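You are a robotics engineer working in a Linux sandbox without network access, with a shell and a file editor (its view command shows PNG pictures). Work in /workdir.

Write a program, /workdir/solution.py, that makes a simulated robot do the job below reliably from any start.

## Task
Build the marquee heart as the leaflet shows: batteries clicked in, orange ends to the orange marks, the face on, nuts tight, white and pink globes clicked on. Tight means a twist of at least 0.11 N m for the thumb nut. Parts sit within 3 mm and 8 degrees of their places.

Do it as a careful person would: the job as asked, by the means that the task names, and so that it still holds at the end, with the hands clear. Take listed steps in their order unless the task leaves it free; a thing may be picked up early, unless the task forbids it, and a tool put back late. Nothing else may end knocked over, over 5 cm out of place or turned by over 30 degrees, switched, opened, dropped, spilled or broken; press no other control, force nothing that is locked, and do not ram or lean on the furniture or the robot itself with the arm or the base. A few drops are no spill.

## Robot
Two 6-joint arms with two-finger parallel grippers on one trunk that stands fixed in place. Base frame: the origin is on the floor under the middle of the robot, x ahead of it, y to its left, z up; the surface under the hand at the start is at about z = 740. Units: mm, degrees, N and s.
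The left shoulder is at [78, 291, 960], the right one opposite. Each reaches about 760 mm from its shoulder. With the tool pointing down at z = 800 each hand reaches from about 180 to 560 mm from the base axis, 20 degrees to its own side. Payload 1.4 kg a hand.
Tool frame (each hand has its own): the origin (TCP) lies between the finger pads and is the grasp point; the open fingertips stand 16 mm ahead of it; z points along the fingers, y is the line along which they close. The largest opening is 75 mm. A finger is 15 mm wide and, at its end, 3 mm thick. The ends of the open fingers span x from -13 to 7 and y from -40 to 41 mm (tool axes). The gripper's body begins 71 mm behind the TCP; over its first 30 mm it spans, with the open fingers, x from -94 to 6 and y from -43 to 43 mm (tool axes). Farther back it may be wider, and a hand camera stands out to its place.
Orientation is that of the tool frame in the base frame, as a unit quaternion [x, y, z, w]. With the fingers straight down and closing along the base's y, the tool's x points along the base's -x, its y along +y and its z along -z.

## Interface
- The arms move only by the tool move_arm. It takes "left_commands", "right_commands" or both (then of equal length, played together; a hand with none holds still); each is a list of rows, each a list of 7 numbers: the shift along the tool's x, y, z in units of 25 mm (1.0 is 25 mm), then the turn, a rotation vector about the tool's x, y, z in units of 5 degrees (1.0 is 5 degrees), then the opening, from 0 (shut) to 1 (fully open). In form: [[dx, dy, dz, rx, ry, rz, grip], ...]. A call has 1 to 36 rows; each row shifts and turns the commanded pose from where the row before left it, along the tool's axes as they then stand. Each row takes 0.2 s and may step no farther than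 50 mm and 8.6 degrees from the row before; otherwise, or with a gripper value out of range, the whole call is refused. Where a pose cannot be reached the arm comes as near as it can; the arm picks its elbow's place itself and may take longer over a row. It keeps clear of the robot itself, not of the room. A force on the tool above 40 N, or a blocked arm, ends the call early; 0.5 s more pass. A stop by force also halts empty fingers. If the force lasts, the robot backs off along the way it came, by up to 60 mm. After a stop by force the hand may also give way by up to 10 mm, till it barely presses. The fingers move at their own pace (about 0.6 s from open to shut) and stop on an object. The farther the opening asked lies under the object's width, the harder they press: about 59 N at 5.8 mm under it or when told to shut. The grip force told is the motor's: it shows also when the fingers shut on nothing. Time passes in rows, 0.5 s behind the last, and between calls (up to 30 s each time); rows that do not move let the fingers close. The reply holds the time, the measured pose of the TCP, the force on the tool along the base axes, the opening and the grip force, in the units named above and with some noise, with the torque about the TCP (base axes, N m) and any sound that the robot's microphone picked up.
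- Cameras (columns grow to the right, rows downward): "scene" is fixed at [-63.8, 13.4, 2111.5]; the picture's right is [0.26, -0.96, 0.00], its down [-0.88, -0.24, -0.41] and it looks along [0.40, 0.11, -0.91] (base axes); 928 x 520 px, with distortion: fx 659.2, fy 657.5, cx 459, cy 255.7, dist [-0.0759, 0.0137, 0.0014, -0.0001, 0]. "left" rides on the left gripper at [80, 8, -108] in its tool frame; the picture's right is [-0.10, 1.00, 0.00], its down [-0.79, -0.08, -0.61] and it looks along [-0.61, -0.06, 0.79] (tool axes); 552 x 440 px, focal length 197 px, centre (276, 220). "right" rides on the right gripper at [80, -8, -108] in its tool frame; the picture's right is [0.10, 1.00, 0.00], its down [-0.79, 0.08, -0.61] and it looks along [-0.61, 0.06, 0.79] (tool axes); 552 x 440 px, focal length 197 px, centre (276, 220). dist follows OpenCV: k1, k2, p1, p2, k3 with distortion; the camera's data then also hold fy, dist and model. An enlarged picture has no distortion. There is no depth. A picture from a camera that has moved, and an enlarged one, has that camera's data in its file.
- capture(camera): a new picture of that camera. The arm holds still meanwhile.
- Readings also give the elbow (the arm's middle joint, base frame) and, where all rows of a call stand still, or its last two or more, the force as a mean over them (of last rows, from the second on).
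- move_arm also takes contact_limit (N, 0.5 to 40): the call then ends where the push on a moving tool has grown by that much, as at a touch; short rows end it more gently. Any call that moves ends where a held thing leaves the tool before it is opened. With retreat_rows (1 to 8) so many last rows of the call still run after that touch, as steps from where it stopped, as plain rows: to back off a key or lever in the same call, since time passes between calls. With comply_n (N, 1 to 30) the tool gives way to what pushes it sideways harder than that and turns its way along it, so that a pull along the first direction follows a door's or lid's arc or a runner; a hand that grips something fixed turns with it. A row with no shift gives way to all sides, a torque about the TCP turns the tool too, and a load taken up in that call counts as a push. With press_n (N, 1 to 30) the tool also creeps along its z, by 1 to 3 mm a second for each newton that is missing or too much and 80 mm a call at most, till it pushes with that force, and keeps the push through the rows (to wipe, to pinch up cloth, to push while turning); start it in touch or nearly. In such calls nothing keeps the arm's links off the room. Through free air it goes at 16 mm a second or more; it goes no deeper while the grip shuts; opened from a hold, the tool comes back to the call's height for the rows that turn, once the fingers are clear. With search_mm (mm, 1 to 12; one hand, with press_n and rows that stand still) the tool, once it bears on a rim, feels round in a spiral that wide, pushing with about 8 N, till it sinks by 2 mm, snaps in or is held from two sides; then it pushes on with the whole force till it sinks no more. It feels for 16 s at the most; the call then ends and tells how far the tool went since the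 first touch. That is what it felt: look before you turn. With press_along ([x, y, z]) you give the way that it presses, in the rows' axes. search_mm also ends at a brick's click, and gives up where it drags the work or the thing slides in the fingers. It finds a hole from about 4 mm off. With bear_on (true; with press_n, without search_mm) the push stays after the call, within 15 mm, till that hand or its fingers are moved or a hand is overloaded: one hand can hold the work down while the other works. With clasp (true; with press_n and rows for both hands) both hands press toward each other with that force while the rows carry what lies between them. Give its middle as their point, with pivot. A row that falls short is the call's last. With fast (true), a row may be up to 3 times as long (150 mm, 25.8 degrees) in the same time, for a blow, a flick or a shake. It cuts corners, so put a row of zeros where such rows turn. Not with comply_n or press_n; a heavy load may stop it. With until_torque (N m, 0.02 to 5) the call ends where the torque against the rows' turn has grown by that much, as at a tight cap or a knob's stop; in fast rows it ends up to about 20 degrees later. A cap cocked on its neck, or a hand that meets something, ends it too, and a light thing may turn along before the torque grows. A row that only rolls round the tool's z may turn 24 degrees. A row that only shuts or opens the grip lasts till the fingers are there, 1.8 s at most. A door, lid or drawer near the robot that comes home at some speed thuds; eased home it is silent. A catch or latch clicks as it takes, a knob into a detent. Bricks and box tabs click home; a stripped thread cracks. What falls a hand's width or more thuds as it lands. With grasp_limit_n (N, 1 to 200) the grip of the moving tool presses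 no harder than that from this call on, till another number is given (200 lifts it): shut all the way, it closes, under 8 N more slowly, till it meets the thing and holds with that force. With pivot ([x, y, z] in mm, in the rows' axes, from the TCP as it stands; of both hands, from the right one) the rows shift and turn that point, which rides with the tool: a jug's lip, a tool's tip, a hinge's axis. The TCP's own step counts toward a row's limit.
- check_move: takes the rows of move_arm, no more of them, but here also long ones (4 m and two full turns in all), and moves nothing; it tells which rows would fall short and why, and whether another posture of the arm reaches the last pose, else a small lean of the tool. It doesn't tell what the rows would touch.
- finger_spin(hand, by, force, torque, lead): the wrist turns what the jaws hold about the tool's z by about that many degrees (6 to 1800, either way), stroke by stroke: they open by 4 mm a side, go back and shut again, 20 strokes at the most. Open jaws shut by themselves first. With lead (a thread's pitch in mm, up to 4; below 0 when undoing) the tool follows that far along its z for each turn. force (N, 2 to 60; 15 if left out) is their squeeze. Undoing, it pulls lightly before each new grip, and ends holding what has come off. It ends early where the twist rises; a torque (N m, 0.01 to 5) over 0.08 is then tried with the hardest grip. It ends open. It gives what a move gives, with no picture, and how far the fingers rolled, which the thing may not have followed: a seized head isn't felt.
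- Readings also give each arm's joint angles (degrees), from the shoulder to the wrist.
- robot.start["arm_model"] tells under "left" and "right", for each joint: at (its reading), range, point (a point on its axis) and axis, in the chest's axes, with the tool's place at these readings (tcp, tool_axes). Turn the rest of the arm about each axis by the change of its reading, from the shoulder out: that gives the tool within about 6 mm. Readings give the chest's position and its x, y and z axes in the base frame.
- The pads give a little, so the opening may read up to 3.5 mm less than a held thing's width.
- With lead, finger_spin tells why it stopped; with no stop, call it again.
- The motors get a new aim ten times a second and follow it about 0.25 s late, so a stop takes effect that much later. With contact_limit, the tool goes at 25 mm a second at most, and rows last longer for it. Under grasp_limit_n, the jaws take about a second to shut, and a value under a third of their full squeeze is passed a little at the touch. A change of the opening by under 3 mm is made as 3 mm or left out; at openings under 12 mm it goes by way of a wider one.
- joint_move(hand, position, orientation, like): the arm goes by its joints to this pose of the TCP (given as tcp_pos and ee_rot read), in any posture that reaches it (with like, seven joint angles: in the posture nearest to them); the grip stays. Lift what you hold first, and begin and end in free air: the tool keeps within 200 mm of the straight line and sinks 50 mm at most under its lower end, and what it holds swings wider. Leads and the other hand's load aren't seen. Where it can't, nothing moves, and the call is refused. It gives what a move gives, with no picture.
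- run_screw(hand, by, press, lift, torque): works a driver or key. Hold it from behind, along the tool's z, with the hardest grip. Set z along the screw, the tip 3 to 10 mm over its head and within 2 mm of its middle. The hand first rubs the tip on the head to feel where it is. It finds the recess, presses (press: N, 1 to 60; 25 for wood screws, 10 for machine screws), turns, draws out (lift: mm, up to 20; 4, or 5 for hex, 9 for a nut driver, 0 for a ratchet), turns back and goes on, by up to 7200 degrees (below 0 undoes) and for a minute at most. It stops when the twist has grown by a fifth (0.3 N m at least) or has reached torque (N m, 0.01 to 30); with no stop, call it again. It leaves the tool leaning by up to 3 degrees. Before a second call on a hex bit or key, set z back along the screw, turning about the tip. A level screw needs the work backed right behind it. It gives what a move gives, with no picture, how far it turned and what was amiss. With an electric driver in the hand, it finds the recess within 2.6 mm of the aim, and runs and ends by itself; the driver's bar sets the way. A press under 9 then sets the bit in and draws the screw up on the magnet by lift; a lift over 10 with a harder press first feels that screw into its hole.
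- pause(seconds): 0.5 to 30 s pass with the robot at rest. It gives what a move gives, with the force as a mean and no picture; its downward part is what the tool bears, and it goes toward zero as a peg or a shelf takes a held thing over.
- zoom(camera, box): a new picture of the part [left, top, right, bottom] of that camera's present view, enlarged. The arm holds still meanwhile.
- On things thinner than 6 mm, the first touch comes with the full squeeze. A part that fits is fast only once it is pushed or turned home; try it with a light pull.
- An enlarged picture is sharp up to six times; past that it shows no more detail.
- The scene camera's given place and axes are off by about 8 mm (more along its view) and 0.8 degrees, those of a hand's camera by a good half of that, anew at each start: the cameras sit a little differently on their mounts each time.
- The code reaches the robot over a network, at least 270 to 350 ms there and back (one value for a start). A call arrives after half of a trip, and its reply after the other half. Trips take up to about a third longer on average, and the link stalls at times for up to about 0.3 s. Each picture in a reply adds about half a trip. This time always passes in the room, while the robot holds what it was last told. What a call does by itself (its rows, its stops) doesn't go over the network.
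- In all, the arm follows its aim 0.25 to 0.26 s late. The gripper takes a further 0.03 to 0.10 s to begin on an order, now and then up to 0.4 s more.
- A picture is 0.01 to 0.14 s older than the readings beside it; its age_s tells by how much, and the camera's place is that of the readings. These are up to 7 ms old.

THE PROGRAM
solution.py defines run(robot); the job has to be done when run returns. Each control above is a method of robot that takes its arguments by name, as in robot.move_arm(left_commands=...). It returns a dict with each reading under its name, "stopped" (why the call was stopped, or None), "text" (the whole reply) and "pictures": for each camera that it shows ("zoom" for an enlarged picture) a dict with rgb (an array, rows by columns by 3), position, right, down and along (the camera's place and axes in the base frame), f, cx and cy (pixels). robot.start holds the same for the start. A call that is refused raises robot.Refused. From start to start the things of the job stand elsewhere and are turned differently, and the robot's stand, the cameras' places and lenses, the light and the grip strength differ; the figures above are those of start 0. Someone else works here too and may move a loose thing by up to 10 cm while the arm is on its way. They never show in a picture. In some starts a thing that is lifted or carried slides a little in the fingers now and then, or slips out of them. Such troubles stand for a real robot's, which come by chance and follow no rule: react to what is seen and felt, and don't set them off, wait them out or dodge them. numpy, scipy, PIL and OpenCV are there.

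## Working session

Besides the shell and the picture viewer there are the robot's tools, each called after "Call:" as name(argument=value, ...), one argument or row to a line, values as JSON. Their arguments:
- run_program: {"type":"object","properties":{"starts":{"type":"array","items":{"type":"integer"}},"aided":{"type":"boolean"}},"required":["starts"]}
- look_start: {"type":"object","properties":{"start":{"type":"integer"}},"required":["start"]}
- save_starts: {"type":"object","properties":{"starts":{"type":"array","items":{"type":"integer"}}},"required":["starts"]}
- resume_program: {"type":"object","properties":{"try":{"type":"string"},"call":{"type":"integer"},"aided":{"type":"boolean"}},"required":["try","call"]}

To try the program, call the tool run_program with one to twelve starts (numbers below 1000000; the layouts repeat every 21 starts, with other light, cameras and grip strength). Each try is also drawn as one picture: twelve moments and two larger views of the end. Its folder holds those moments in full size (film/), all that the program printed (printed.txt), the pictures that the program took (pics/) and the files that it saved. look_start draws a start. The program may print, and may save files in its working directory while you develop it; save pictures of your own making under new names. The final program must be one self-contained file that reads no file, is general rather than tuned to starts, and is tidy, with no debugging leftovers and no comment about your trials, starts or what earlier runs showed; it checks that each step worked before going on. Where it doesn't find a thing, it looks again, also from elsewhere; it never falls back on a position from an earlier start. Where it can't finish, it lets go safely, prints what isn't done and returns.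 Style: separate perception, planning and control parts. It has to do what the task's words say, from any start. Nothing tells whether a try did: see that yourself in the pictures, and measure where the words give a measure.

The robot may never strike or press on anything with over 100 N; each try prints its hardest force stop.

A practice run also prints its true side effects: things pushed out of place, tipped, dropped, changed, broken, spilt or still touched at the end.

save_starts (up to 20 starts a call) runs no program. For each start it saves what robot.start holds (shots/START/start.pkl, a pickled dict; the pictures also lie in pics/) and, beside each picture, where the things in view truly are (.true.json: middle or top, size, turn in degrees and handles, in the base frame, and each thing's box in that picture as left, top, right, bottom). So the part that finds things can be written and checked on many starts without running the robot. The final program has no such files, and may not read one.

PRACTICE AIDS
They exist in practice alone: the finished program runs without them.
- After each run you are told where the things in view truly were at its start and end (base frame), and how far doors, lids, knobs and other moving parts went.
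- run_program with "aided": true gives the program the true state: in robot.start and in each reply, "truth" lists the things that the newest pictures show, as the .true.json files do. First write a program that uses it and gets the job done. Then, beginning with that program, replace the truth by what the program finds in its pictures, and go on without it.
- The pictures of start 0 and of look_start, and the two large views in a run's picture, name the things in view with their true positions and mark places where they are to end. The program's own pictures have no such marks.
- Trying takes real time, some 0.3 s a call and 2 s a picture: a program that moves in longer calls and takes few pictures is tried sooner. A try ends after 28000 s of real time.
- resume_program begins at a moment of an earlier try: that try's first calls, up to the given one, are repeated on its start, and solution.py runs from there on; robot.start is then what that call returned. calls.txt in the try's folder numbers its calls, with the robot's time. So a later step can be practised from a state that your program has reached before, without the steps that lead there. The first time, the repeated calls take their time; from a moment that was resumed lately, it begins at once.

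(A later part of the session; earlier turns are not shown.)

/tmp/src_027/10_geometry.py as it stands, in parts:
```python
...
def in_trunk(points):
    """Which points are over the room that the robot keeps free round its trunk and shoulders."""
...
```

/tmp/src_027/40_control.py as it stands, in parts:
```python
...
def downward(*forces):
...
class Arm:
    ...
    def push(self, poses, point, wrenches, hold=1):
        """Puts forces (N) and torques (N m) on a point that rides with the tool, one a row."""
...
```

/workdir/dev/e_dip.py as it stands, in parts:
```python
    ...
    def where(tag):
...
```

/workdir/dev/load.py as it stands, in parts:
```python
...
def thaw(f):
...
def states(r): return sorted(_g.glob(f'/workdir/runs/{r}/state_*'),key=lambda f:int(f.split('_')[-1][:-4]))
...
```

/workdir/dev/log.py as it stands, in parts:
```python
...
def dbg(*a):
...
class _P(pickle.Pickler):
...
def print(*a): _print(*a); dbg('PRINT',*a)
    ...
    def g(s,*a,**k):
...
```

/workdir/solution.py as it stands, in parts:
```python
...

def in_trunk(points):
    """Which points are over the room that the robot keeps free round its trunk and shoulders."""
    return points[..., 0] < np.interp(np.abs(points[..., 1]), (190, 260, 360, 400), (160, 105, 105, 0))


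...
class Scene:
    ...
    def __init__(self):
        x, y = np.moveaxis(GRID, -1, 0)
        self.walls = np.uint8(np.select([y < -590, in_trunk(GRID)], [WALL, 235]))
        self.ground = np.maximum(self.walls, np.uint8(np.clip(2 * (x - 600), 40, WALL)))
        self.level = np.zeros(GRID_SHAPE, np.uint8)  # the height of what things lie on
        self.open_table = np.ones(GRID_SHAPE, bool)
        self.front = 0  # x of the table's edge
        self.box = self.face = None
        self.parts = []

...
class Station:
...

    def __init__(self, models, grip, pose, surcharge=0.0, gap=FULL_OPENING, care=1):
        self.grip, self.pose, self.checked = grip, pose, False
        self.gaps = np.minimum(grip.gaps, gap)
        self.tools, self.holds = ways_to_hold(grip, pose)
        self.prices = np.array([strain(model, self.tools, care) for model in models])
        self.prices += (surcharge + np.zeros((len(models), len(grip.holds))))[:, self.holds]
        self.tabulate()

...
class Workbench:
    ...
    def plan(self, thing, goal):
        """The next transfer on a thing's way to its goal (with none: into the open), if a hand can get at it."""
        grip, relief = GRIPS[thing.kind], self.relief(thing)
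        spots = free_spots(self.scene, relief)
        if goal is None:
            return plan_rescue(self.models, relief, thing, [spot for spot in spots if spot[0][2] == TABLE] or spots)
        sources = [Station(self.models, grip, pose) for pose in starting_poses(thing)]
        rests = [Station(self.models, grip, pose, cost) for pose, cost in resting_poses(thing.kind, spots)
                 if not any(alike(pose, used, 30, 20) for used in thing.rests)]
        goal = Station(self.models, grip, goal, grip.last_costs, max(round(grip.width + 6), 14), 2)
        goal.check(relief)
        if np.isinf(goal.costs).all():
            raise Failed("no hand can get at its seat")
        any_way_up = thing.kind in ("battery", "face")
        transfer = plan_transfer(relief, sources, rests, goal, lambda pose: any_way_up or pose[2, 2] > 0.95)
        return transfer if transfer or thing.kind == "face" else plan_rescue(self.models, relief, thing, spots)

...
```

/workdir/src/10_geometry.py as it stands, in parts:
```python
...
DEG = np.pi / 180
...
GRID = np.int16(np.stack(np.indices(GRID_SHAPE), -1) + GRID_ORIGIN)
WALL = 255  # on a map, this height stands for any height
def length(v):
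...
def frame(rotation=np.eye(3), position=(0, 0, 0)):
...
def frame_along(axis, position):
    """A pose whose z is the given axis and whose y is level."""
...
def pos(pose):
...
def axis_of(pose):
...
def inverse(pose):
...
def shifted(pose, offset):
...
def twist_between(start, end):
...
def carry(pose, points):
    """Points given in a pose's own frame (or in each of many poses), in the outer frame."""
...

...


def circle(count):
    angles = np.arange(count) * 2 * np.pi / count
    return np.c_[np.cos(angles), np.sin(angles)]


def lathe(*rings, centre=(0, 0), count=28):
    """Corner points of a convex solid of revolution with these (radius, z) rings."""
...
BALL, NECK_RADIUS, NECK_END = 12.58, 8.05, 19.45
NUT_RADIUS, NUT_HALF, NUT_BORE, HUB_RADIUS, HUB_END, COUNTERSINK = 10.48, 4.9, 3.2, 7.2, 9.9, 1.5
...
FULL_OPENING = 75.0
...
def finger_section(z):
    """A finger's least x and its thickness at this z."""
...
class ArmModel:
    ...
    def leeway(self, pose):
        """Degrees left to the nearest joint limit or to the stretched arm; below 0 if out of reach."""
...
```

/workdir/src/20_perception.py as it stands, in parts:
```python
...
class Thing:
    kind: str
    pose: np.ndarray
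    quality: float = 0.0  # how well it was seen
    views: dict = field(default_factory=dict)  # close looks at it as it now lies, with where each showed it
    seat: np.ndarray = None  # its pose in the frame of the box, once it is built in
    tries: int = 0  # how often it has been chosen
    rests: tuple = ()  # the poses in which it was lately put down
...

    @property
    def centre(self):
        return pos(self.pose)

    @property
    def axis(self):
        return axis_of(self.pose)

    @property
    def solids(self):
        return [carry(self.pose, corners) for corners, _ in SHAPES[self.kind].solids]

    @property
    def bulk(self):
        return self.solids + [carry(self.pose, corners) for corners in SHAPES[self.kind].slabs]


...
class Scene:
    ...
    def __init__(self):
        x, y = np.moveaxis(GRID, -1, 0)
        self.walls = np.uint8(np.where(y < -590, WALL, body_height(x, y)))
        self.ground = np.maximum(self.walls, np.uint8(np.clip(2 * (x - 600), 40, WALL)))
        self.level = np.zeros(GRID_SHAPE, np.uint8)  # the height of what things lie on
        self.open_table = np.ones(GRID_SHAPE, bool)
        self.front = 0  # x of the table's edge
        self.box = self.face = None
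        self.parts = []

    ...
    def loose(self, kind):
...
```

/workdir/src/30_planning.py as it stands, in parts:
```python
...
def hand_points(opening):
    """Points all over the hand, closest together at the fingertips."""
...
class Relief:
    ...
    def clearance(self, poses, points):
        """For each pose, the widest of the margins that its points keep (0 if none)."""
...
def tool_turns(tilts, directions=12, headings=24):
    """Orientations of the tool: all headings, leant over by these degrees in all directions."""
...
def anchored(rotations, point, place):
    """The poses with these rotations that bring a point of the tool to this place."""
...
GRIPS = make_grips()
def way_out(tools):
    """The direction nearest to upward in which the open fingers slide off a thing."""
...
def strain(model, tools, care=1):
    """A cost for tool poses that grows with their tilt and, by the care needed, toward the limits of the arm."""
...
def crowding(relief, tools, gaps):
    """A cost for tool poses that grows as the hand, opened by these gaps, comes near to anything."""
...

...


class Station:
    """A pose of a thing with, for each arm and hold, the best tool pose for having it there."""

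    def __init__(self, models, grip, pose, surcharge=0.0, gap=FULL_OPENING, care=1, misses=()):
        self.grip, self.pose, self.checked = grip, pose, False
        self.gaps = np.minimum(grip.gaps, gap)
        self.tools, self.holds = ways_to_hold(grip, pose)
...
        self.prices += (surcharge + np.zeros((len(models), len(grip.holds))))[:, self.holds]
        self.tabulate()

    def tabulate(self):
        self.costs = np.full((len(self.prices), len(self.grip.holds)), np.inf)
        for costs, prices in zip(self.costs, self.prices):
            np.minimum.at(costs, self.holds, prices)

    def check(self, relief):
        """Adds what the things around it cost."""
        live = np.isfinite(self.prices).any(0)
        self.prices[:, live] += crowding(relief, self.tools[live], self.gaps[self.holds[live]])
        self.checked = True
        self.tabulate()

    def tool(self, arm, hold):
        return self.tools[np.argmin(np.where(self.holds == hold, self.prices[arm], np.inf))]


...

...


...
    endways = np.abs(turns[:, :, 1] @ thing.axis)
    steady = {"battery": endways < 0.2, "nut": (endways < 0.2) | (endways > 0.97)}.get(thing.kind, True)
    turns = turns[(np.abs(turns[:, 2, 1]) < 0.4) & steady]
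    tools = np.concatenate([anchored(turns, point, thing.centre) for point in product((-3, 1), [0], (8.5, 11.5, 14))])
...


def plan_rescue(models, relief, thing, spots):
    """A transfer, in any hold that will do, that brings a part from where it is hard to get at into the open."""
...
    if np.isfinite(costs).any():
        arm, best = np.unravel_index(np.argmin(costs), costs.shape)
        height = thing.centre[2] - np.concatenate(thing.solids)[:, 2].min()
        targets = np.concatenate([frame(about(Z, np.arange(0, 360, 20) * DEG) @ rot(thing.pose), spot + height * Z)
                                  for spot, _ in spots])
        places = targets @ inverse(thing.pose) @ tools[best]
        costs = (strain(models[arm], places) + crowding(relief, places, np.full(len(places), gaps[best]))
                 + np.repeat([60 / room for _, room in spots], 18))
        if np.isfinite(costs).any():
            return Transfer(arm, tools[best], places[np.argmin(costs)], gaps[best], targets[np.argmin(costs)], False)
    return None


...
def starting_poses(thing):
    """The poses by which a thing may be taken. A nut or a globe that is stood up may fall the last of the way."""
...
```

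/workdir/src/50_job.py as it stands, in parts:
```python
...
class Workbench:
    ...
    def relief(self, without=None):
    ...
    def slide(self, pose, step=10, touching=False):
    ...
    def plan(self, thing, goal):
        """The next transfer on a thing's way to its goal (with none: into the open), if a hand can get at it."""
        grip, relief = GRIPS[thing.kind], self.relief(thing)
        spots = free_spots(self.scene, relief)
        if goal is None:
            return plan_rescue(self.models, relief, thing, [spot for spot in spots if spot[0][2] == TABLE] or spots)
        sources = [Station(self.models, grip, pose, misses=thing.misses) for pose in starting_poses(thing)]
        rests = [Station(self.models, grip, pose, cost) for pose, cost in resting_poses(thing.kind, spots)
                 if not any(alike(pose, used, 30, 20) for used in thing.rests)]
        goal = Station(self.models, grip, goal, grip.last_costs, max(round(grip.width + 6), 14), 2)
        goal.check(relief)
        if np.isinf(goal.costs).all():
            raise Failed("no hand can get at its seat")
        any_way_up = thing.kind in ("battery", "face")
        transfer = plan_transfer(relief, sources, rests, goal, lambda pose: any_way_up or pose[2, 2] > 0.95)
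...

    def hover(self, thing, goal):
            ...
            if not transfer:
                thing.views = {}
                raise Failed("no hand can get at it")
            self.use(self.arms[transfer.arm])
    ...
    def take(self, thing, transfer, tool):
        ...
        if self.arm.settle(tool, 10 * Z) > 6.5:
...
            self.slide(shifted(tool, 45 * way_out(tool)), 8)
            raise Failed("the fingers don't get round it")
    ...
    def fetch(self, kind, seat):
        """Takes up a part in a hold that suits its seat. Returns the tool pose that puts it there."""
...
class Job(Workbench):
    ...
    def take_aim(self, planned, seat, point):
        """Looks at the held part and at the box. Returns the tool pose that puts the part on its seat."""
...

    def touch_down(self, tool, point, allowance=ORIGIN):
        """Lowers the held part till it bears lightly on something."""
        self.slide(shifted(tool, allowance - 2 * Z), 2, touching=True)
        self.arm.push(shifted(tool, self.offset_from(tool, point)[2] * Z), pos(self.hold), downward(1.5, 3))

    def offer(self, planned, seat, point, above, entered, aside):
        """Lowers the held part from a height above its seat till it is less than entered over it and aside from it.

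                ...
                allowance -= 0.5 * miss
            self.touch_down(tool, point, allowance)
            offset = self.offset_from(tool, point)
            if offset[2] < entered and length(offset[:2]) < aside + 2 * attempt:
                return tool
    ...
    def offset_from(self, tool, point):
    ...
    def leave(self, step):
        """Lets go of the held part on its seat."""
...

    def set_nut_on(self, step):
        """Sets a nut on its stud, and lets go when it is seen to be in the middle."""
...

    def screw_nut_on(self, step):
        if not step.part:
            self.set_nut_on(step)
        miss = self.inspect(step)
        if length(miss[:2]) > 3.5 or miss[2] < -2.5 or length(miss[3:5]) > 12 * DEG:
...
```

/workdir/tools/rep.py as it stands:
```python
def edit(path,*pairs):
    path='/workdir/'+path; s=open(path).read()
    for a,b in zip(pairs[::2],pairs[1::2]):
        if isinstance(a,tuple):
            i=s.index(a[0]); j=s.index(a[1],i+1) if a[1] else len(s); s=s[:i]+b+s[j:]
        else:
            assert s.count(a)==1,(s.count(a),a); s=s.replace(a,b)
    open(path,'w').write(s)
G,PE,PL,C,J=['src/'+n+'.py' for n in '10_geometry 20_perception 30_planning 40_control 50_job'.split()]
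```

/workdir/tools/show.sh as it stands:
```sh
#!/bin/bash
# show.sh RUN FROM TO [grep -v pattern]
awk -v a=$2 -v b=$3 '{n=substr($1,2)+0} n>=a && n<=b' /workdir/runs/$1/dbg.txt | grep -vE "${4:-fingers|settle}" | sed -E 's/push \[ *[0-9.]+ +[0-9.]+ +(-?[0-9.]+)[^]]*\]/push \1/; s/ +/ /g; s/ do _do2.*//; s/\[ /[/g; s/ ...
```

```bash
cd /workdir && grep -n "in_trunk" -r src dev/*.py | cut -c1-140; cat > /tmp/e2.py <<'EOF'
import sys; sys.path.insert(0,'/workdir/tools')
from rep import *
edit(G,('def in_trunk(','def circle('),'''def body_height(x, y):
    """How high over the table the room is that the robot keeps free round its trunk, its shoulders and their beam."""
    upper = x < np.interp(abs(y), (190, 260, 360, 400), (160, 125, 125, 0))
    return np.select([upper, (x < 161) & (abs(y) < 434)], [235, 116])


''')
edit(PE,'np.uint8(np.select([y < -590, in_trunk(GRID)], [WALL, 235]))','np.uint8(np.where(y < -590, WALL, body_height(x, y)))',
'''    rests: tuple = ()  # the poses in which it was lately put down
''','''    rests: tuple = ()  # the poses in which it was lately put down
    misses: tuple = ()  # the tool poses in which the fingers didn't get round it
''')
edit(PL,'''class Station:
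''','''def repetition(tools, misses):
    """A cost for tool poses that are turned much like one which has failed."""
    return sum(3 * (length(twist_between(tools, miss)[:, 3:]) < 25 * DEG) for miss in misses)


class Station:
''','gap=FULL_OPENING, care=1):','gap=FULL_OPENING, care=1, misses=()):',
'''        self.prices = np.array([strain(model, self.tools, care) for model in models])
''','''        self.prices = np.array([strain(model, self.tools, care) for model in models]) + repetition(self.tools, misses)
''',
('def plan_rescue(','''    if np.isfinite(costs).any():
        arm, best'''),'''def overhang(holds, margin):
    """For each hold of a globe, how much sooner than the ball its neck meets a finger that is wider by a margin."""
    neck = lathe(*product([NECK_RADIUS], np.linspace(-NECK_END, -10, 10)))
    x, y, z = np.moveaxis(carry(holds, neck), -1, 0)
    met = (z < 16 + margin) & (x < 6 + margin) & (x > finger_section(z)[0] - margin)
    return np.maximum(np.abs(y) * met - BALL, 0).max(-1)


def any_grips(models, relief, thing):
    """Tool poses of all kinds for taking a part, with the opening for each, and their costs for each arm."""
    grip, turns = GRIPS[thing.kind], tool_turns(range(0, 58, 2), 72, 45)
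    endways = np.abs(turns[:, :, 1] @ thing.axis)
    steady = {"battery": endways < 0.2, "nut": (endways < 0.2) | (endways > 0.97)}.get(thing.kind, True)
    turns = turns[(np.abs(turns[:, 2, 1]) < 0.4) & steady]
    tools = np.concatenate([anchored(turns, point, thing.centre) for point in product((-3, 1), [0], (8.5, 11.5, 14))])
    tools = tools[np.max([model.leeway(tools) for model in models], 0) > 1.5]
    tools = tools[relief.clearance(tools, hand_points(grip.gaps.min())[::20]) > 0]
    tools = np.random.default_rng(0).permutation(tools)[:5000]
    holds, gaps = inverse(tools) @ thing.pose, np.full(len(tools), grip.gaps.min())
    costs = np.interp(holds[:, 2, 3], (8.5, 11.5, 14), (0, 0.3, 3)) + 3 * np.abs(tools[:, 2, 1])
    if "globe" in thing.kind:
        least, most = overhang(holds, -2), overhang(holds, 1.5)
        tools = tools @ frame(position=np.outer(-np.sign(holds[:, 1, 2]) * (least + most) / 4, Y))
        gaps, costs = gaps + 9 * (most > 3), costs + 0.6 * (most - least) + 0.08 * most
    costs += crowding(relief, tools, gaps) + repetition(tools, thing.misses)
    return tools, gaps, np.array([costs + strain(model, tools) for model in models])


def plan_rescue(models, relief, thing, spots):
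    """A transfer, in any hold that will do, that brings a part from where it is hard to get at into the open."""
    tools, gaps, costs = any_grips(models, relief, thing)
''')
edit(J,'[Station(self.models, grip, pose) for pose in starting_poses(thing)]','[Station(self.models, grip, pose, misses=thing.misses) for pose in starting_poses(thing)]',
'''            thing.views = {}
            self.slide(shifted(tool, 45 * way_out(tool)), 8)''','''            thing.views, thing.misses = {}, (*thing.misses, tool)
            self.slide(shifted(tool, 45 * way_out(tool)), 8)''')
EOF
python /tmp/e2.py
cat > /tmp/t33.py <<'EOF'
exec(open('/workdir/dev/load.py').read())
cases=[(r,'pink globe',(698.3,40,751.7),(-.91,-.3,.28)) for r in('027_start633','025_start528','024_start423')]+[('027_start633','pink globe',(716.5,12.5,751.7),(-.95,-.14,.28)),('027_start633','pink globe',(916.5,12.5,751.7),(-.95,-.14,.28))]+[(r,'white globe',(756.3,-123.4,753),(.75,-.66,-.02)) for r in('027_start630','025_start525','024_start420')]
for r,kind,c,a in cases[int(sys.argv[1])::2]:
    j=thaw(states(r)[0]); S=j.scene; g=max(S.loose(kind),key=lambda t:t.tries); g.pose=frame_along(a,c); t0=time.time(); t=j.plan(g,None)
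    if not t: print(r,c,'NONE'); continue
    H=inverse(t.pick)@g.pose
    print(r,'LR'[t.arm],axis_of(t.pick),f'lee {j.models[t.arm].leeway(t.pick):.1f} gap',t.gap,'hold',pos(H),axis_of(H),[overhang(H,m).round(1).item() for m in(-4,-2,0,1.5)],crowding(j.relief(g),t.pick[None],np.array([t.gap])),f'{time.time()-t0:.1f}s')
EOF
export OMP_NUM_THREADS=1; (python /tmp/t33.py 0 > /tmp/o0 2>&1 & python /tmp/t33.py 1 > /tmp/o1 2>&1; wait); cat /tmp/o0 /tmp/o1;  (python /tmp/t26.py 0 > /tmp/o0 2>&1 & python /tmp/t26.py 1 > /tmp/o1 2>&1; wait); sort /tmp/o0 /tmp/o1
```

```text
src/20_perception.py:514:        self.walls = np.uint8(np.select([y < -590, in_trunk(GRID)], [WALL, 235]))
src/10_geometry.py:136:def in_trunk(points):
027_start633 L [ 0.62 -0.52 -0.59] lee 3.4 gap 44 hold [ 1.   -3.97  8.5 ] [ 0.07 -0.82 -0.57] [2.3, 4.0, 4.0, 4.0] [1.17] 0.7s
024_start423 L [ 0.62 -0.52 -0.59] lee 3.7 gap 44 hold [ 1.   -3.97  8.5 ] [ 0.07 -0.82 -0.57] [2.3, 4.0, 4.0, 4.0] [1.17] 0.5s
027_start633 (916.5, 12.5, 751.7) NONE
025_start525 R [ 0.7   0.4  -0.59] lee 2.3 gap 44 hold [ 1.   -4.16 11.5 ] [-0.   -0.96  0.27] [2.6, 4.2, 4.2, 4.2] [1.38] 0.5s
025_start528 L [ 0.62 -0.52 -0.59] lee 3.7 gap 44 hold [ 1.   -3.97  8.5 ] [ 0.07 -0.82 -0.57] [2.3, 4.0, 4.0, 4.0] [1.17] 0.7s
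027_start633 (716.5, 12.5, 751.7) NONE
027_start630 R [ 0.7   0.4  -0.59] lee 2.6 gap 44 hold [ 1.   -4.16 11.5 ] [-0.   -0.96  0.27] [2.6, 4.2, 4.2, 4.2] [1.38] 0.5s
024_start420 R [ 0.7   0.4  -0.59] lee 2.5 gap 44 hold [ 1.   -4.16 11.5 ] [-0.   -0.96  0.27] [2.6, 4.2, 4.2, 4.2] [1.38] 0.5s
L01 421 front 251 p[355, -270, 759] az-0.6 -> R [384, -444, 753] tilt 2 end 0.31 2s
L01 526 front 251 p[356, -271, 759] az0.1 -> R [384, -444, 753] tilt 2 end 0.04 2s
L04 319 front 208 w[250, -191, 762] az0.1 -> R [400, -368, 753] tilt 2 end 0.28 2s
L04 529 front 207 w[248, -192, 763] az0.3 -> R [400, -368, 753] tilt 4 end 0.11 2s
L07 322 front 268 p[374, -215, 759] az0.1 -> R [400, -388, 753] tilt 2 end 0.17 1s
L07 532 front 269 p[375, -215, 760] az0.1 -> R [400, -388, 753] tilt 0 end 0.01 1s
L08 428 front 265 p[314, -237, 760] az-0.0 -> R [444, -420, 753] tilt 10 end 0.07 1s | w[370, -331, 760] az0.0 -> R [392, -400, 753] tilt 2 end 0.20 1s
L09 429 front 258 p[339, -139, 760] az0.1 -> R [400, -416, 753] tilt 4 end 0.15 1s
L13 433 front 255 p[356, -73, 761] az-0.0 -> R [400, -328, 753] tilt 0 end 0.08 2s
L14 434 front 260 p[356, -247, 759] az-0.1 -> R [388, -384, 753] tilt 4 end 0.15 1s
L15 540 front 210 p[274, -232, 757] az-0.5 -> R [400, -392, 753] tilt 4 end 0.25 1s
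L16 331 front 211 w[288, -108, 763] az-0.0 -> R [400, -404, 753] tilt 2 end 0.03 2s
L16 541 front 211 w[288, -108, 763] az-0.0 -> R [400, -404, 753] tilt 0 end 0.17 2s
```

```bash
cd /workdir && for r in 633 636; do grep -B22 "FAILED it isn't on its stud" runs/027_start$r/dbg.txt | cut -c1-170; echo; done; python - <<'EOF'
import glob,re
for d in sorted(glob.glob('/workdir/runs/027_*')):
    L=open(d+'/dbg.txt').read().split('\n'); step=''; cur=[]; out=[]
    for i,l in enumerate(L):
        if '=====' in l: step=l
        if 'nut' in step and ' offset ' in l and 'measure heart' in L[i-1]: cur.append(','.join(l.split('offset')[1].strip(' []').split()))
        if 'nut' in step and 'inspect' in l and cur: out.append(' '.join(cur)+' >'+l.split('inspect')[1].strip(' [').split()[2]+('X' if 'FAILED' in L[i+1] else '')); cur=[]
    print(d[-3:],' | '.join(out))
EOF
```

```text
[357] measure heart [-0.45  0.47 -1.02 -0.09  0.24  0.06] q0.86 n230
[357] offset [2.2 2.3 7.3]
[358] offset [3.9 3.  8. ]
[359] push [ 0.  0. -3.  0.  0.  0.] off [ 3.4  3.1 -0.3] F [3.  4.3 0.9] M [-0.05 -0.02 -0.04] w 19.8
[360] hold [ 0.5 -0.2  7. ] ax [-0.6  -0.01 -0.8 ] q0.89 n54 
[361] measure heart [-0.41  0.48 -0.79 -0.08  0.22  0.02] q0.84 n233
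[361] offset [2.8 2.8 7.3]
[362] offset [4.8 2.7 7.4]
[363] push [ 0.  0. -3.  0.  0.  0.] off [ 4.4  2.3 -0.2] F [-0.1 -0.9  2.1] M [ 0.06 -0.09 -0.03] w 19.8
[364] hold [ 0.5 -0.2  6.9] ax [-0.6  -0.01 -0.8 ] q0.89 n54 
[365] measure heart [ 0.65 -0.84 -1.02 -0.12  0.25 -0.12] q0.83 n234
[365] offset [3.2 3.2 7.3]
[366] offset [4.1 3.9 7.5]
[367] push [ 0.  0. -3.  0.  0.  0.] off [3.3 3.2 0.1] F [2.8 2.4 2. ] M [-0.03  0.05  0.05] w 19.8
[368] hold [ 0.5 -0.2  6.9] ax [-0.6  -0.01 -0.8 ] q0.89 n54 
[369] measure heart [-0.51  0.7  -1.15 -0.05  0.27  0.12] q0.88 n227
[369] offset [2.9 2.8 7.2]
[370] offset [4.6 4.5 6.5]
[371] push [ 0.  0. -3.  0.  0.  0.] off [ 3.9  3.7 -0.5] F [-3.9 -2.4  0.8] M [ 0.1  -0.11  0.02] w 19.8
[372] fingers 27.96 -> 27.8 0.1
[374] measure heart [ 1.32  0.25  0.4   0.07  0.04 -0.14] q0.94 n276
[375] inspect [-3.5  1.4  4.3 -2.  -3.2  0.9] 
[375] FAILED it isn't on its stud, hub down < take_back screw_nut_on persist do _do2 build run run <module> _run_code

[315] measure heart [ 0.3   0.27 -0.96  0.11 -0.13  0.08] q0.79 n220
[315] offset [-2.5  1.7  5.6]
[316] offset [-1.2  0.8  5.5]
[317] push [ 0.  0. -3.  0.  0.  0.] off [-1.6  1.   0.1] F [ 1.  -0.9  1.8] M [0.04 0.   0.01] w 19.8
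[318] hold [-1.9 -0.6 12.7] ax [ 0. -0. -1.] q0.99 n128 
[319] measure heart [-0.16 -0.06 -1.04  0.06 -0.08  0.02] q0.79 n219
[319] offset [-2.4  1.5  5.6]
[320] offset [-1.   0.8  5.4]
[321] push [ 0.  0. -3.  0.  0.  0.] off [-1.2  0.9  0.3] F [-0.2 -0.1  3.2] M [ 0.03 -0.02 -0.03] w 19.8
[322] hold [-1.8 -0.6 12.6] ax [ 0. -0. -1.] q1.00 n127 
[323] measure heart [-0.15 -0.21 -1.06  0.06 -0.07 -0.01] q0.79 n219
[323] offset [-2.3  1.3  5.7]
[324] offset [-0.9  1.   5.5]
[325] push [ 0.  0. -3.  0.  0.  0.] off [-0.8  1.1  0.4] F [ 0.1 -0.6  3.8] M [ 0.03 -0.01  0.02] w 19.8
[326] hold [-1.8 -0.6 12.6] ax [ 0. -0. -1.] q0.99 n127 
[327] measure heart [ 0.22  0.12 -1.1   0.03 -0.09  0.01] q0.81 n219
[327] offset [-2.3  1.2  5.7]
[328] offset [-0.9  0.6  5.5]
[329] push [ 0.  0. -3.  0.  0.  0.] off [-0.8  0.9  0.2] F [-1.   0.2  3.8] M [ 0.05  0.05 -0.02] w 19.8
[330] fingers 27.96 -> 27.8 0.0
[332] measure heart [ 0.03  0.16 -0.46 -0.01 -0.17 -0.01] q0.93 n254
[333] inspect [-2.  -2.9  4.6  3.4 -0.7  0.6] 
[333] FAILED it isn't on its stud, hub down < take_back screw_nut_on persist do _do2 build run run <module> _run_code

630 -0.4,0.1,7.7 0.1,0.1,5.4 >5. | -1.1,0.1,9.8 -0.1,-0.2,4.7 >4.4 | -0.1,1.,10.7 -0.1,0.5,4.1 >4.7
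633 -0.1,0.6,12.3 0.3,0.6,3.8 >4.2 | -1.3,-1.6,9.9 -0.2,-0.2,14.2 2.2,1.9,7.2 2.2,2.3,7.3 2.8,2.8,7.3 3.2,3.2,7.3 2.9,2.8,7.2 >4.3X | -1.,0.8,11. -0.5,-0.4,4.1 >4.7 | -1.2,-0.3,11.7 -0.3,-0.4,3.8 >4.3
634 -0.6,0.2,11.9 -0.,-0.2,4.6 >4.2 | 0.6,0.,12.5 0.,-0.3,5.4 >4.6 | -0.1,-0.5,13.3 -0.2,-0.4,5.4 >3.8
635 -1.4,-1.7,10.3 0.2,-0.,4.8 >4.2 | -0.2,-0.7,11.1 0.2,-2.8,6. 0.,-2.8,6. 0.,-2.6,6. -0.2,0.1,5.3 >4.2 | 0.7,-0.4,14.4 0.2,-0.3,5. >4.4
636 0.7,-0.3,12.2 0.1,0.4,4.7 >4.9 | -0.5,-0.1,12.5 -2.5,1.8,5.6 -2.5,1.7,5.6 -2.4,1.5,5.6 -2.3,1.3,5.7 -2.3,1.2,5.7 >4.6X | -0.6,0.3,10.7 0.1,0.,5. >4.8 | -1.8,0.3,10.5 -0.8,-3.2,5.5 -0.6,-3.,5.5 -0.5,-2.8,5.5 -0.4,-2.7,5.5 -0.,-0.1,4.9 >4.2
638 -0.3,-0.2,12.3 -0.4,0.1,4.3 >4.7 | -1.,-0.4,11.3 0.1,-0.7,5.2 >4.6 | 0.8,-0.6,12.9 0.3,-0.4,4.2 >3.7
639 -0.1,-1.2,9.4 2.2,-1.5,5.8 2.1,-1.4,5.9 2.,-1.1,5.9 -0.3,0.4,5.3 >4. | -1.1,-1.6,10.5 -0.4,0.1,4.3 >4. | -2.3,-3.3,7.1 -0.8,-2.6,6.1 -1.,-2.8,6.1 -1.,-3.,6.2 -1.1,-3.2,6.3 -1.1,-3.3,6.3 >5.4
641 -1.1,-1.5,11. 0.3,-0.2,4.6 >3.8 | 0.2,-0.7,12.2 0.3,-0.6,4.5 >4.9 | 0.8,1.2,13.8 0.7,-0.3,12.5 -0.2,-0.,5.5 >4.8
642 -0.2,0.6,10.9 -0.2,-0.3,3.9 >4.2 | -3.7,-3.8,7.2 -1.8,-1.6,6.1 -2.,-1.8,6.1 -2.1,-1.9,6.2 -2.2,-2.,6.2 -2.3,-2.1,6.3 >5.3 | -0.2,-0.5,12.2 -0.3,-0.5,4.2 >4.4
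643 -0.2,-0.5,11.4 0.1,0.3,5.1 >4.3 | -0.7,0.3,10.6 0.1,0.3,4.5 >4.7 | 0.5,-0.3,11.7 -0.,-0.5,4.2 >3.7
644 0.3,0.1,11.6 0.2,0.4,4.3 >4.1 | -0.9,-1.6,11.8 -1.5,-1.6,6.5 -1.6,-1.7,6.5 -1.7,-1.8,6.6 -1.8,-1.9,6.7 -1.8,-1.8,6.6 >5.3 | -1.2,-2.1,10.9 -0.8,-2.1,5.9 -0.8,-2.3,5.9 -0.9,-2.4,6. -1.,-2.6,6. -1.,-2.7,6.1 >5.2
650 -0.5,2.4,11.2 -0.3,0.1,5.3 >4.6 | -0.2,0.3,12.3 0.3,0.4,4.2 >3.8 | -0.,-0.2,11.6 -0.,-0.,4.9 >4.3
```

```bash
cd /workdir && grep -h -B3 "FAILED it isn't where" runs/027_*/dbg.txt | grep -v "FAILED\|plan" | cut -c1-250; python tools/twists.py 027 | cut -c1-200; python tools/rolls.py 027 | cut -c1-300
```

```text
[1031] refresh pink globe False [512.3 -35.1 761.9] ax [0.16 0.89 0.43] q0.98 1 true [500.0, -37.0, 759.0] tilt 76 yaw -5.0
[1033] SEARCH pink globe (array([512.34, -35.07, 761.85]), 1) [[412.0, -76.0, 759.0], [530.0, -42.0, 776.0], [508.0, -180.0, 760.0], [432.0, -82.0, 771.0], [375.0, -220.0, 751.0], [362.0, -270.0, 753.0], [433.0, -300.0, 751.0]]
--
[1036] refresh pink globe False [529.6 -42.2 775.6] ax [0.27 0.93 0.23] q1.00 0 true [500.0, -37.0, 759.0] tilt 76 yaw -5.0
[1038] SEARCH pink globe (array([529.61, -42.15, 775.56]), 2) [[412.0, -76.0, 759.0], [513.0, -35.0, 762.0], [508.0, -180.0, 760.0], [432.0, -82.0, 771.0], [375.0, -220.0, 751.0], [362.0, -270.0, 753.0], [433.0, -300.0, 751.0]]
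--
[1292] refresh pink globe False [431.6 -82.3 770.6] ax [-0.03  1.    0.01] q0.97 0 true [500.0, -37.0, 759.0] tilt 76 yaw -5.0
[1294] SEARCH pink globe (array([431.64, -82.29, 770.6 ]), 2) [[513.0, -35.0, 762.0]]
--
[666] refresh white globe False [426.9   3.2 754.4] ax [ 0.59 -0.21 -0.78] q0.68 0 true [432.0, -78.0, 757.0] tilt 86 yaw 43.0
[710] SEARCH white globe (array([426.9 ,   3.23, 754.45]), 1) [[425.0, -72.0, 755.0], [623.0, -307.0, 754.0], [355.0, -267.0, 753.0], [691.0, -206.0, 753.0], [418.0, -248.0, 752.0], [459.0, -158.0, 760.0]]
--
[1026] refresh white globe False [313.  186.  752.3] ax [ 0.73 -0.1  -0.68] q0.87 1 true [318.0, 183.0, 752.0] tilt 75 yaw -73.0
[1028] SEARCH white globe (array([313.01, 186.02, 752.34]), 1) [[326.0, -187.0, 756.0], [260.0, -123.0, 762.0], [404.0, -368.0, 752.0], [314.0, 186.0, 755.0], [572.0, -5.0, 753.0], [254.0, 134.0, 753.0], [310.0, 167.0, 753.0]]
--
[1030] refresh white globe False [309.7 167.5 753.3] ax [-0.99 -0.04 -0.1 ] q0.81 0 true [318.0, 183.0, 752.0] tilt 75 yaw -73.0
[1032] SEARCH white globe (array([309.73, 167.48, 753.29]), 1) [[326.0, -187.0, 756.0], [260.0, -123.0, 762.0], [404.0, -368.0, 752.0], [314.0, 186.0, 755.0], [572.0, -5.0, 753.0], [254.0, 134.0, 753.0]]
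--
[776] refresh white globe False [323.   63.6 760.2] ax [-0.02 -0.09  1.  ] q0.90 1 true [319.0, 65.0, 756.0] tilt 0 yaw 40.0
[778] SEARCH white globe (array([322.95,  63.61, 760.19]), 1) [[384.0, -397.0, 754.0], [579.0, -244.0, 754.0], [517.0, -400.0, 752.0], [324.0, 66.0, 762.0]]
--
[169] refresh nut False [ 600.8 -160.7  749.6] ax [0.01 0.   1.  ] q0.94 0 
[171] SEARCH nut (array([ 600.84, -160.66,  749.62]), 1) [[282.0, -232.0, 750.0], [648.0, -213.0, 749.0], [601.0, -319.0, 748.0]]
--
[973] refresh pink globe False [ 581.2 -169.6  760. ] ax [ 0.83  0.56 -0.03] q0.97 0 true [652.0, -170.0, 751.0] tilt 73 yaw -147.0
[975] SEARCH pink globe (array([ 581.2 , -169.57,  759.99]), 1) [[644.0, -235.0, 751.0], [650.0, -298.0, 752.0], [643.0, -170.0, 752.0], [657.0, -151.0, 752.0], [319.0, -152.0, 752.0], [362.0, -241.0, 759.0]]
--
[691] refresh white globe False [400.  328.  752.6] ax [-0.5  -0.87  0.  ] q0.99 0 true [370.0, 345.0, 752.0] tilt 91 yaw 155.0
[693] SEARCH white globe (array([400.  , 328.  , 752.58]), 1) [[368.0, 342.0, 753.0], [438.0, -179.0, 760.0], [698.0, -268.0, 753.0], [318.0, -320.0, 756.0], [587.0, -191.0, 753.0]]
--
[873] ===== white globe 6 call 873 t 1828.7
[876] refresh white globe False [ 754.8 -385.9  756.5] ax [-0.24  0.77  0.59] q0.65 0 true [366.0, -247.0, 752.0] tilt 91 yaw -73.0
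[920] SEARCH white globe (array([ 754.81, -385.86,  756.53]), 2) [[369.0, -252.0, 752.0]]
--
[958] SEARCH white globe () [[369.0, -252.0, 752.0], [753.0, -477.0, 754.0]]
[960] refresh white globe False [ 753.2 -476.8  753.9] ax [ 0.18 -0.97  0.17] q0.72 0 true [366.0, -247.0, 752.0] tilt 91 yaw -73.0
[962] SEARCH white globe (array([ 753.22, -476.8 ,  753.92]), 1) [[369.0, -252.0, 752.0]]
630 n25 free2 [6 22 26 33] z0.0 | n22 free6 [1 22 32 32] z-0.0 | n21 free7 [24 18 24 25] z0.1
633 n22 free5 [-2 15 25 34] z-0.3 | n20 free6 [5 17 29 28] z-0.2 | n22 free6 [4 14 29 29] z0.0
634 n24 free18 [23 25 16 24] z-0.5 | n153 free24 [13 7 11 26] z-0.3 | n39 free24 [20 15 14 31] z-0.3
635 n25 free17 [26 10 24 31] z-0.7 | n24 free13 [8 29 9 27] z-0.4 | n22 free3 [-4 15 28 26] z-0.0
636 n20 free14 [20 29 14 28] z-0.7 | n23 free21 [12 24 8 26] z-0.4 | n29 free23 [30 17 20 26] z0.1
638 n24 free18 [26 8 21 25] z0.7 | n25 free18 [24 13 16 25] z0.3 | n28 free22 [15 15 26 28] z0.1
639 n24 free3 [-1 15 32 29] z-0.6 | n24 free5 [4 14 27 30] z-0.4 | n20 free13 [20 30 13 39] z-0.3
641 n30 free25 [14 6 15 27] z-0.4 | n22 free25 [21 23 24 29] z0.2 | n23 free10 [5 14 33 31] z-0.4
642 n35 free26 [19 7 16 26] z-0.4 | n22 free24 [23 21 8 29] z-0.1 | n34 free21 [21 33 16 30] z0.4
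643 n22 free4 [3 13 29 32] z-0.6 | n20 free5 [3 19 32 33] z-0.2 | n24 free6 [2 23 33 29] z0.4
644 n26 free6 [26 14 24 34] z-0.3 | n18 free6 [1 12 28 33] z-0.7 | n20 free12 [21 33 8 25] z-0.1
650 n23 free9 [5 19 29 29] z0.2 | n26 free14 [15 27 13 38] z0.2 | n23 free9 [9 28 16 29] z-0.1
642 L12 [727 white globe 2] [585, -169, 760]>[652, -170, 751] d66
```

```bash
cd /workdir && cat > /tmp/e3.py <<'EOF'
import sys; sys.path.insert(0,'/workdir/tools')
from rep import *
edit(J,('    def touch_down(','    def offer('),'',
'''            self.touch_down(tool, point, allowance)
''','''            self.slide(shifted(tool, allowance - 2 * Z), 2, touching=True)
            self.arm.push(shifted(tool, self.offset_from(tool, point)[2] * Z), pos(self.hold), downward(1.5, 3))
            if aside < 3:  # finer than the readings can tell
                tool = self.take_aim(planned, seat, point)
''','aside + 2 * attempt:','aside * (1 + attempt / 3):',
('    def set_nut_on(','    def screw_nut_on'),'',
'''            self.set_nut_on(step)
''','''            self.offer(self.fetch("nut", step.seat), step.seat, -HUB_END * Z, 12, 9, 1.2)
            self.leave(step)
''')
EOF
grep -q "def set_nut_on" src/50_job.py && python /tmp/e3.py; cat tools/twists.py; python tools/strokes.py 027_start634:2 027_start641:1 027_start642:1 | cut -c1-200
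```

```text
import glob,re,sys,numpy as np
num=lambda s:np.array(re.findall(r'-?\d+\.?\d*',s),float)
for d in sorted(sum((glob.glob(f'/workdir/runs/{b}_*') for b in sys.argv[1:]),[])):
    step=''; out=[]; T=[]; prev=''
    for l in open(d+'/dbg.txt'):
        if '=====' in l: step=l
        if 'nut' not in step: continue
        if '] push [' in l:
            p=num(l.split('push')[1])[2]; M=num(l.split(' M ')[1])
            if p==0 and M[3]>30: fr=M[2]; T=[]
            elif p<-4: T.append(round(100*(M[2]-fr)))
        if 'inspect' in l and T: out.append(f"n{len(T)} free{max(T[:-4] or [0])} {T[-4:]} z{num(l.split('inspect')[1])[2]}".replace(', ',' ')); T=[]
    print(d[-3:],' | '.join(out))
027_start634:2 z4.6 [388]fr7 | -2 | -4 | -5 | 1 | -3 | 0 | -4 | -6 | 0 | -4 | -3' -2' -3' | -8' -3' 0' | 0' 8' 16' | 7! 4! 22! 23! |<-1.2> 13! 8! 7! 20! | 17! 8! 12! 23! | 15! 11! 6! 22! | 24! 13! 5! 

027_start641:1 z3.8 [205]fr4 | -2 | -1 | 2 | 1 | 1 | 2 | -3 | 2 | -4' 5' 2' | 2' 2' 4' | 3' -4' 2' | 0' 2' 2' | -1' 16' | 18! 25! | 16! 21! 14! 6! | 15! 27! |<-0.5> | z-0.4 

027_start642:1 z4.2 [174]fr3 | 4 | 1 | 2 | 3 | 6 | -4 | -1 | 1 | 0 | 5' 2' 2' | 0' 1' 3' | -1' 3' 4' | 4' 6' 16' | 6! 22! 26! | 5! 14! 23! 17! | -2! 13! 20! 19! | 7! 16! 26! | | z-0.4 
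```

```bash
cd /workdir && W=170 tools/show.sh 027_start630 1022 1040; python tools/q.py 027_start630 1024 1037 | cut -c1-200; python - <<'EOF'
import pickle,numpy as np
np.set_printoptions(precision=1,suppress=True,linewidth=200)
L=pickle.load(open('/workdir/runs/027_start630/log.pkl','rb'))
for n in range(1024,1039):
    e=L[n]
    if 'view' in e: (k,p),=e['reply']['pictures'].items(); print(n,e['view']['hand'],np.degrees(e['view']['q']),p.get('age_s'),p['position'],e['reply'].get('time'))
EOF
```

```text
[1024] measure heart [0.6 -.97 -.53 -.05 .14 -.08] q.78 n360
[1025] inspect [-0. -0.2 -0.1 -0.7 0.4 0.5] true [562.0, 135.0, 786.0] tilt 0 yaw -119.0
[1025] ===== pink globe 1 call 1025 t 2100.2
[1025] plan pink globe R pick [510.7 -39.7 769.3] ax [.14 0.4 -0.9] place [436. -371. 761.1] ax [0. 0. -1.] rest az 0
[1028] refresh pink globe True [512.3 -35.1 761.9] ax [.16 .89 .43] q.98 1 true [500.0, -37.0, 759.0] tilt 76 yaw -5.0
[1028] plan pink globe L pick [512.3 -33.1 770.2] ax [-.02 -.34 -.94] place [397.7 193.7 764.8] ax [.66 .24 -.71] rest az 1
[1031] refresh pink globe False [512.3 -35.1 761.9] ax [.16 .89 .43] q.98 1 true [500.0, -37.0, 759.0] tilt 76 yaw -5.0
[1033] SEARCH pink globe (array([512.34, -35.07, 761.85]), 1) [[412.0, -76.0, 759.0], [530.0, -42.0, 776.0], [508.0, -180.0, 760.0], [432.0, -82.0, 771.0], [375.0, -220.0
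[1033] FAILED it isn't where it was < fetch click_in persist
[1033] PRINT pink globe 1: it isn't where it was
[1033] plan pink globe R pick [528.5 -46. 783.1] ax [0.1 .35 -.93] place [436. -371. 761.1] ax [0. 0. -1.] rest az 0
[1036] refresh pink globe False [529.6 -42.2 775.6] ax [.27 .93 .23] q1.00 0 true [500.0, -37.0, 759.0] tilt 76 yaw -5.0
[1038] SEARCH pink globe (array([529.61, -42.15, 775.56]), 2) [[412.0, -76.0, 759.0], [513.0, -35.0, 762.0], [508.0, -180.0, 760.0], [432.0, -82.0, 771.0], [375.0, -220.0
[1038] FAILED it isn't where it was < fetch click_in persist
[1038] PRINT pink globe 1: it isn't where it was
[1038] plan pink globe R pick [410.2 -78.9 767.7] ax [-.06 .01 -1.] place [437.9 -376.7 760.5] ax [.13 .22 -.97] rest az 0
[1040] refresh pink globe True [415.8 -73.5 760.3] ax [-.05 1. -.02] q1.00 1 true [404.0, -77.0, 760.0] tilt 91 yaw 6.0
[1040] plan pink globe R pick [415.7 -73.3 768.9] ax [.07 -.13 -.99] place [436. -372.1 761.1] ax [-0. .13 -.99] rest az 0
1026 l 17 2107.4 [-25.3 -15.2   0.  108.   81.7  89.6  -1.8] [ 220.  376. 1019.] [ 4. -0.  2.] 32.3 aim [ 25. -16. 108.  81.  -1.   2.] miss [-1.  1.  2.] 
1027 r 16 2111.6 [30.6 47.1  0.  70.4 41.2 90.8 19.3] [490. -31. 840.] [-5. -3. -0.] 74.9 aim [31. 48. 70. 41. -0. 19.] miss [-1. -1. -3.] 
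1029 r 16 2117.0 [-24.7 -15.3   0.  107.5  74.4  90.8   3.8] [ 251. -388. 1021.] [ 1. -0.  2.] 74.9 aim [-25. -16. 108.  74.  -1.   4.] miss [ 1. -0.  3.] 
1030 l 18 2121.5 [ 26.2  73.7   0.   33.7  72.6  70.9 103.8] [499. -22. 801.] [ 8. -2. -1.] 35.3 aim [ -27.   73.   35.   72.  -19. -104.] miss [-3.  3. -9.] 
1032 l 7 2124.5 [ 17.1  51.5   0.   63.2  62.   61.  108.1] [503.  41. 878.] [-5.  1. -2.] 74.9 aim [ -17.   51.   62.   63.  -29. -108.] miss [-3. -1. -6.] 
1034 l 16 2130.9 [-25.3 -15.5   0.  108.5  81.3  89.6  -1.5] [ 220.  376. 1018.] [ 0. -0.  0.] 74.9 aim [ 25. -16. 108.  81.   0.   2.] miss [-1.  0.  0.] 
1035 r 16 2135.2 [17.7 44.8  0.  77.8 33.  71.1 40.5] [517. -69. 850.] [-4. -2.  0.] 74.9 aim [18. 46. 77. 33. 19. 41.] miss [-1. -0. -1.] 
1037 r 12 2139.1 [13.8 52.1  0.  50.8 71.2 71.4 93.4] [528. -87. 910.] [-3. -0.  0.] 74.9 aim [14. 52. 51. 71. 19. 94.] miss [ 1. -2. -2.] 
1024 left [-16.7  52.4  63.8  41.2  -4.1   7.1] 0.038 [463.  198.8 896.2] None
1025 left [-16.7  52.4  63.9  41.2  -4.1   7.1] 0.041 [463.  198.8 896.2] None
1028 right [30.7 47.1 70.5 41.1 -0.8 19.3] 0.045 [383.6 -70.9 911.9] None
1031 left [ -26.1   74.3   32.4   72.7  -19.1 -103.8] 0.019 [493.3 -62.1 928.5] None
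1033 left [ -17.    51.8   62.8   62.5  -29.  -108. ] 0.035 [ 507.6   23.5 1010.2] None
1036 right [17.7 44.8 77.8 33.1 18.9 40.5] 0.025 [411.6 -94.4 928.5] None
1038 right [13.7 52.2 50.4 71.4 18.5 93.3] 0.032 [ 502.4  -51.2 1036.7] None
```

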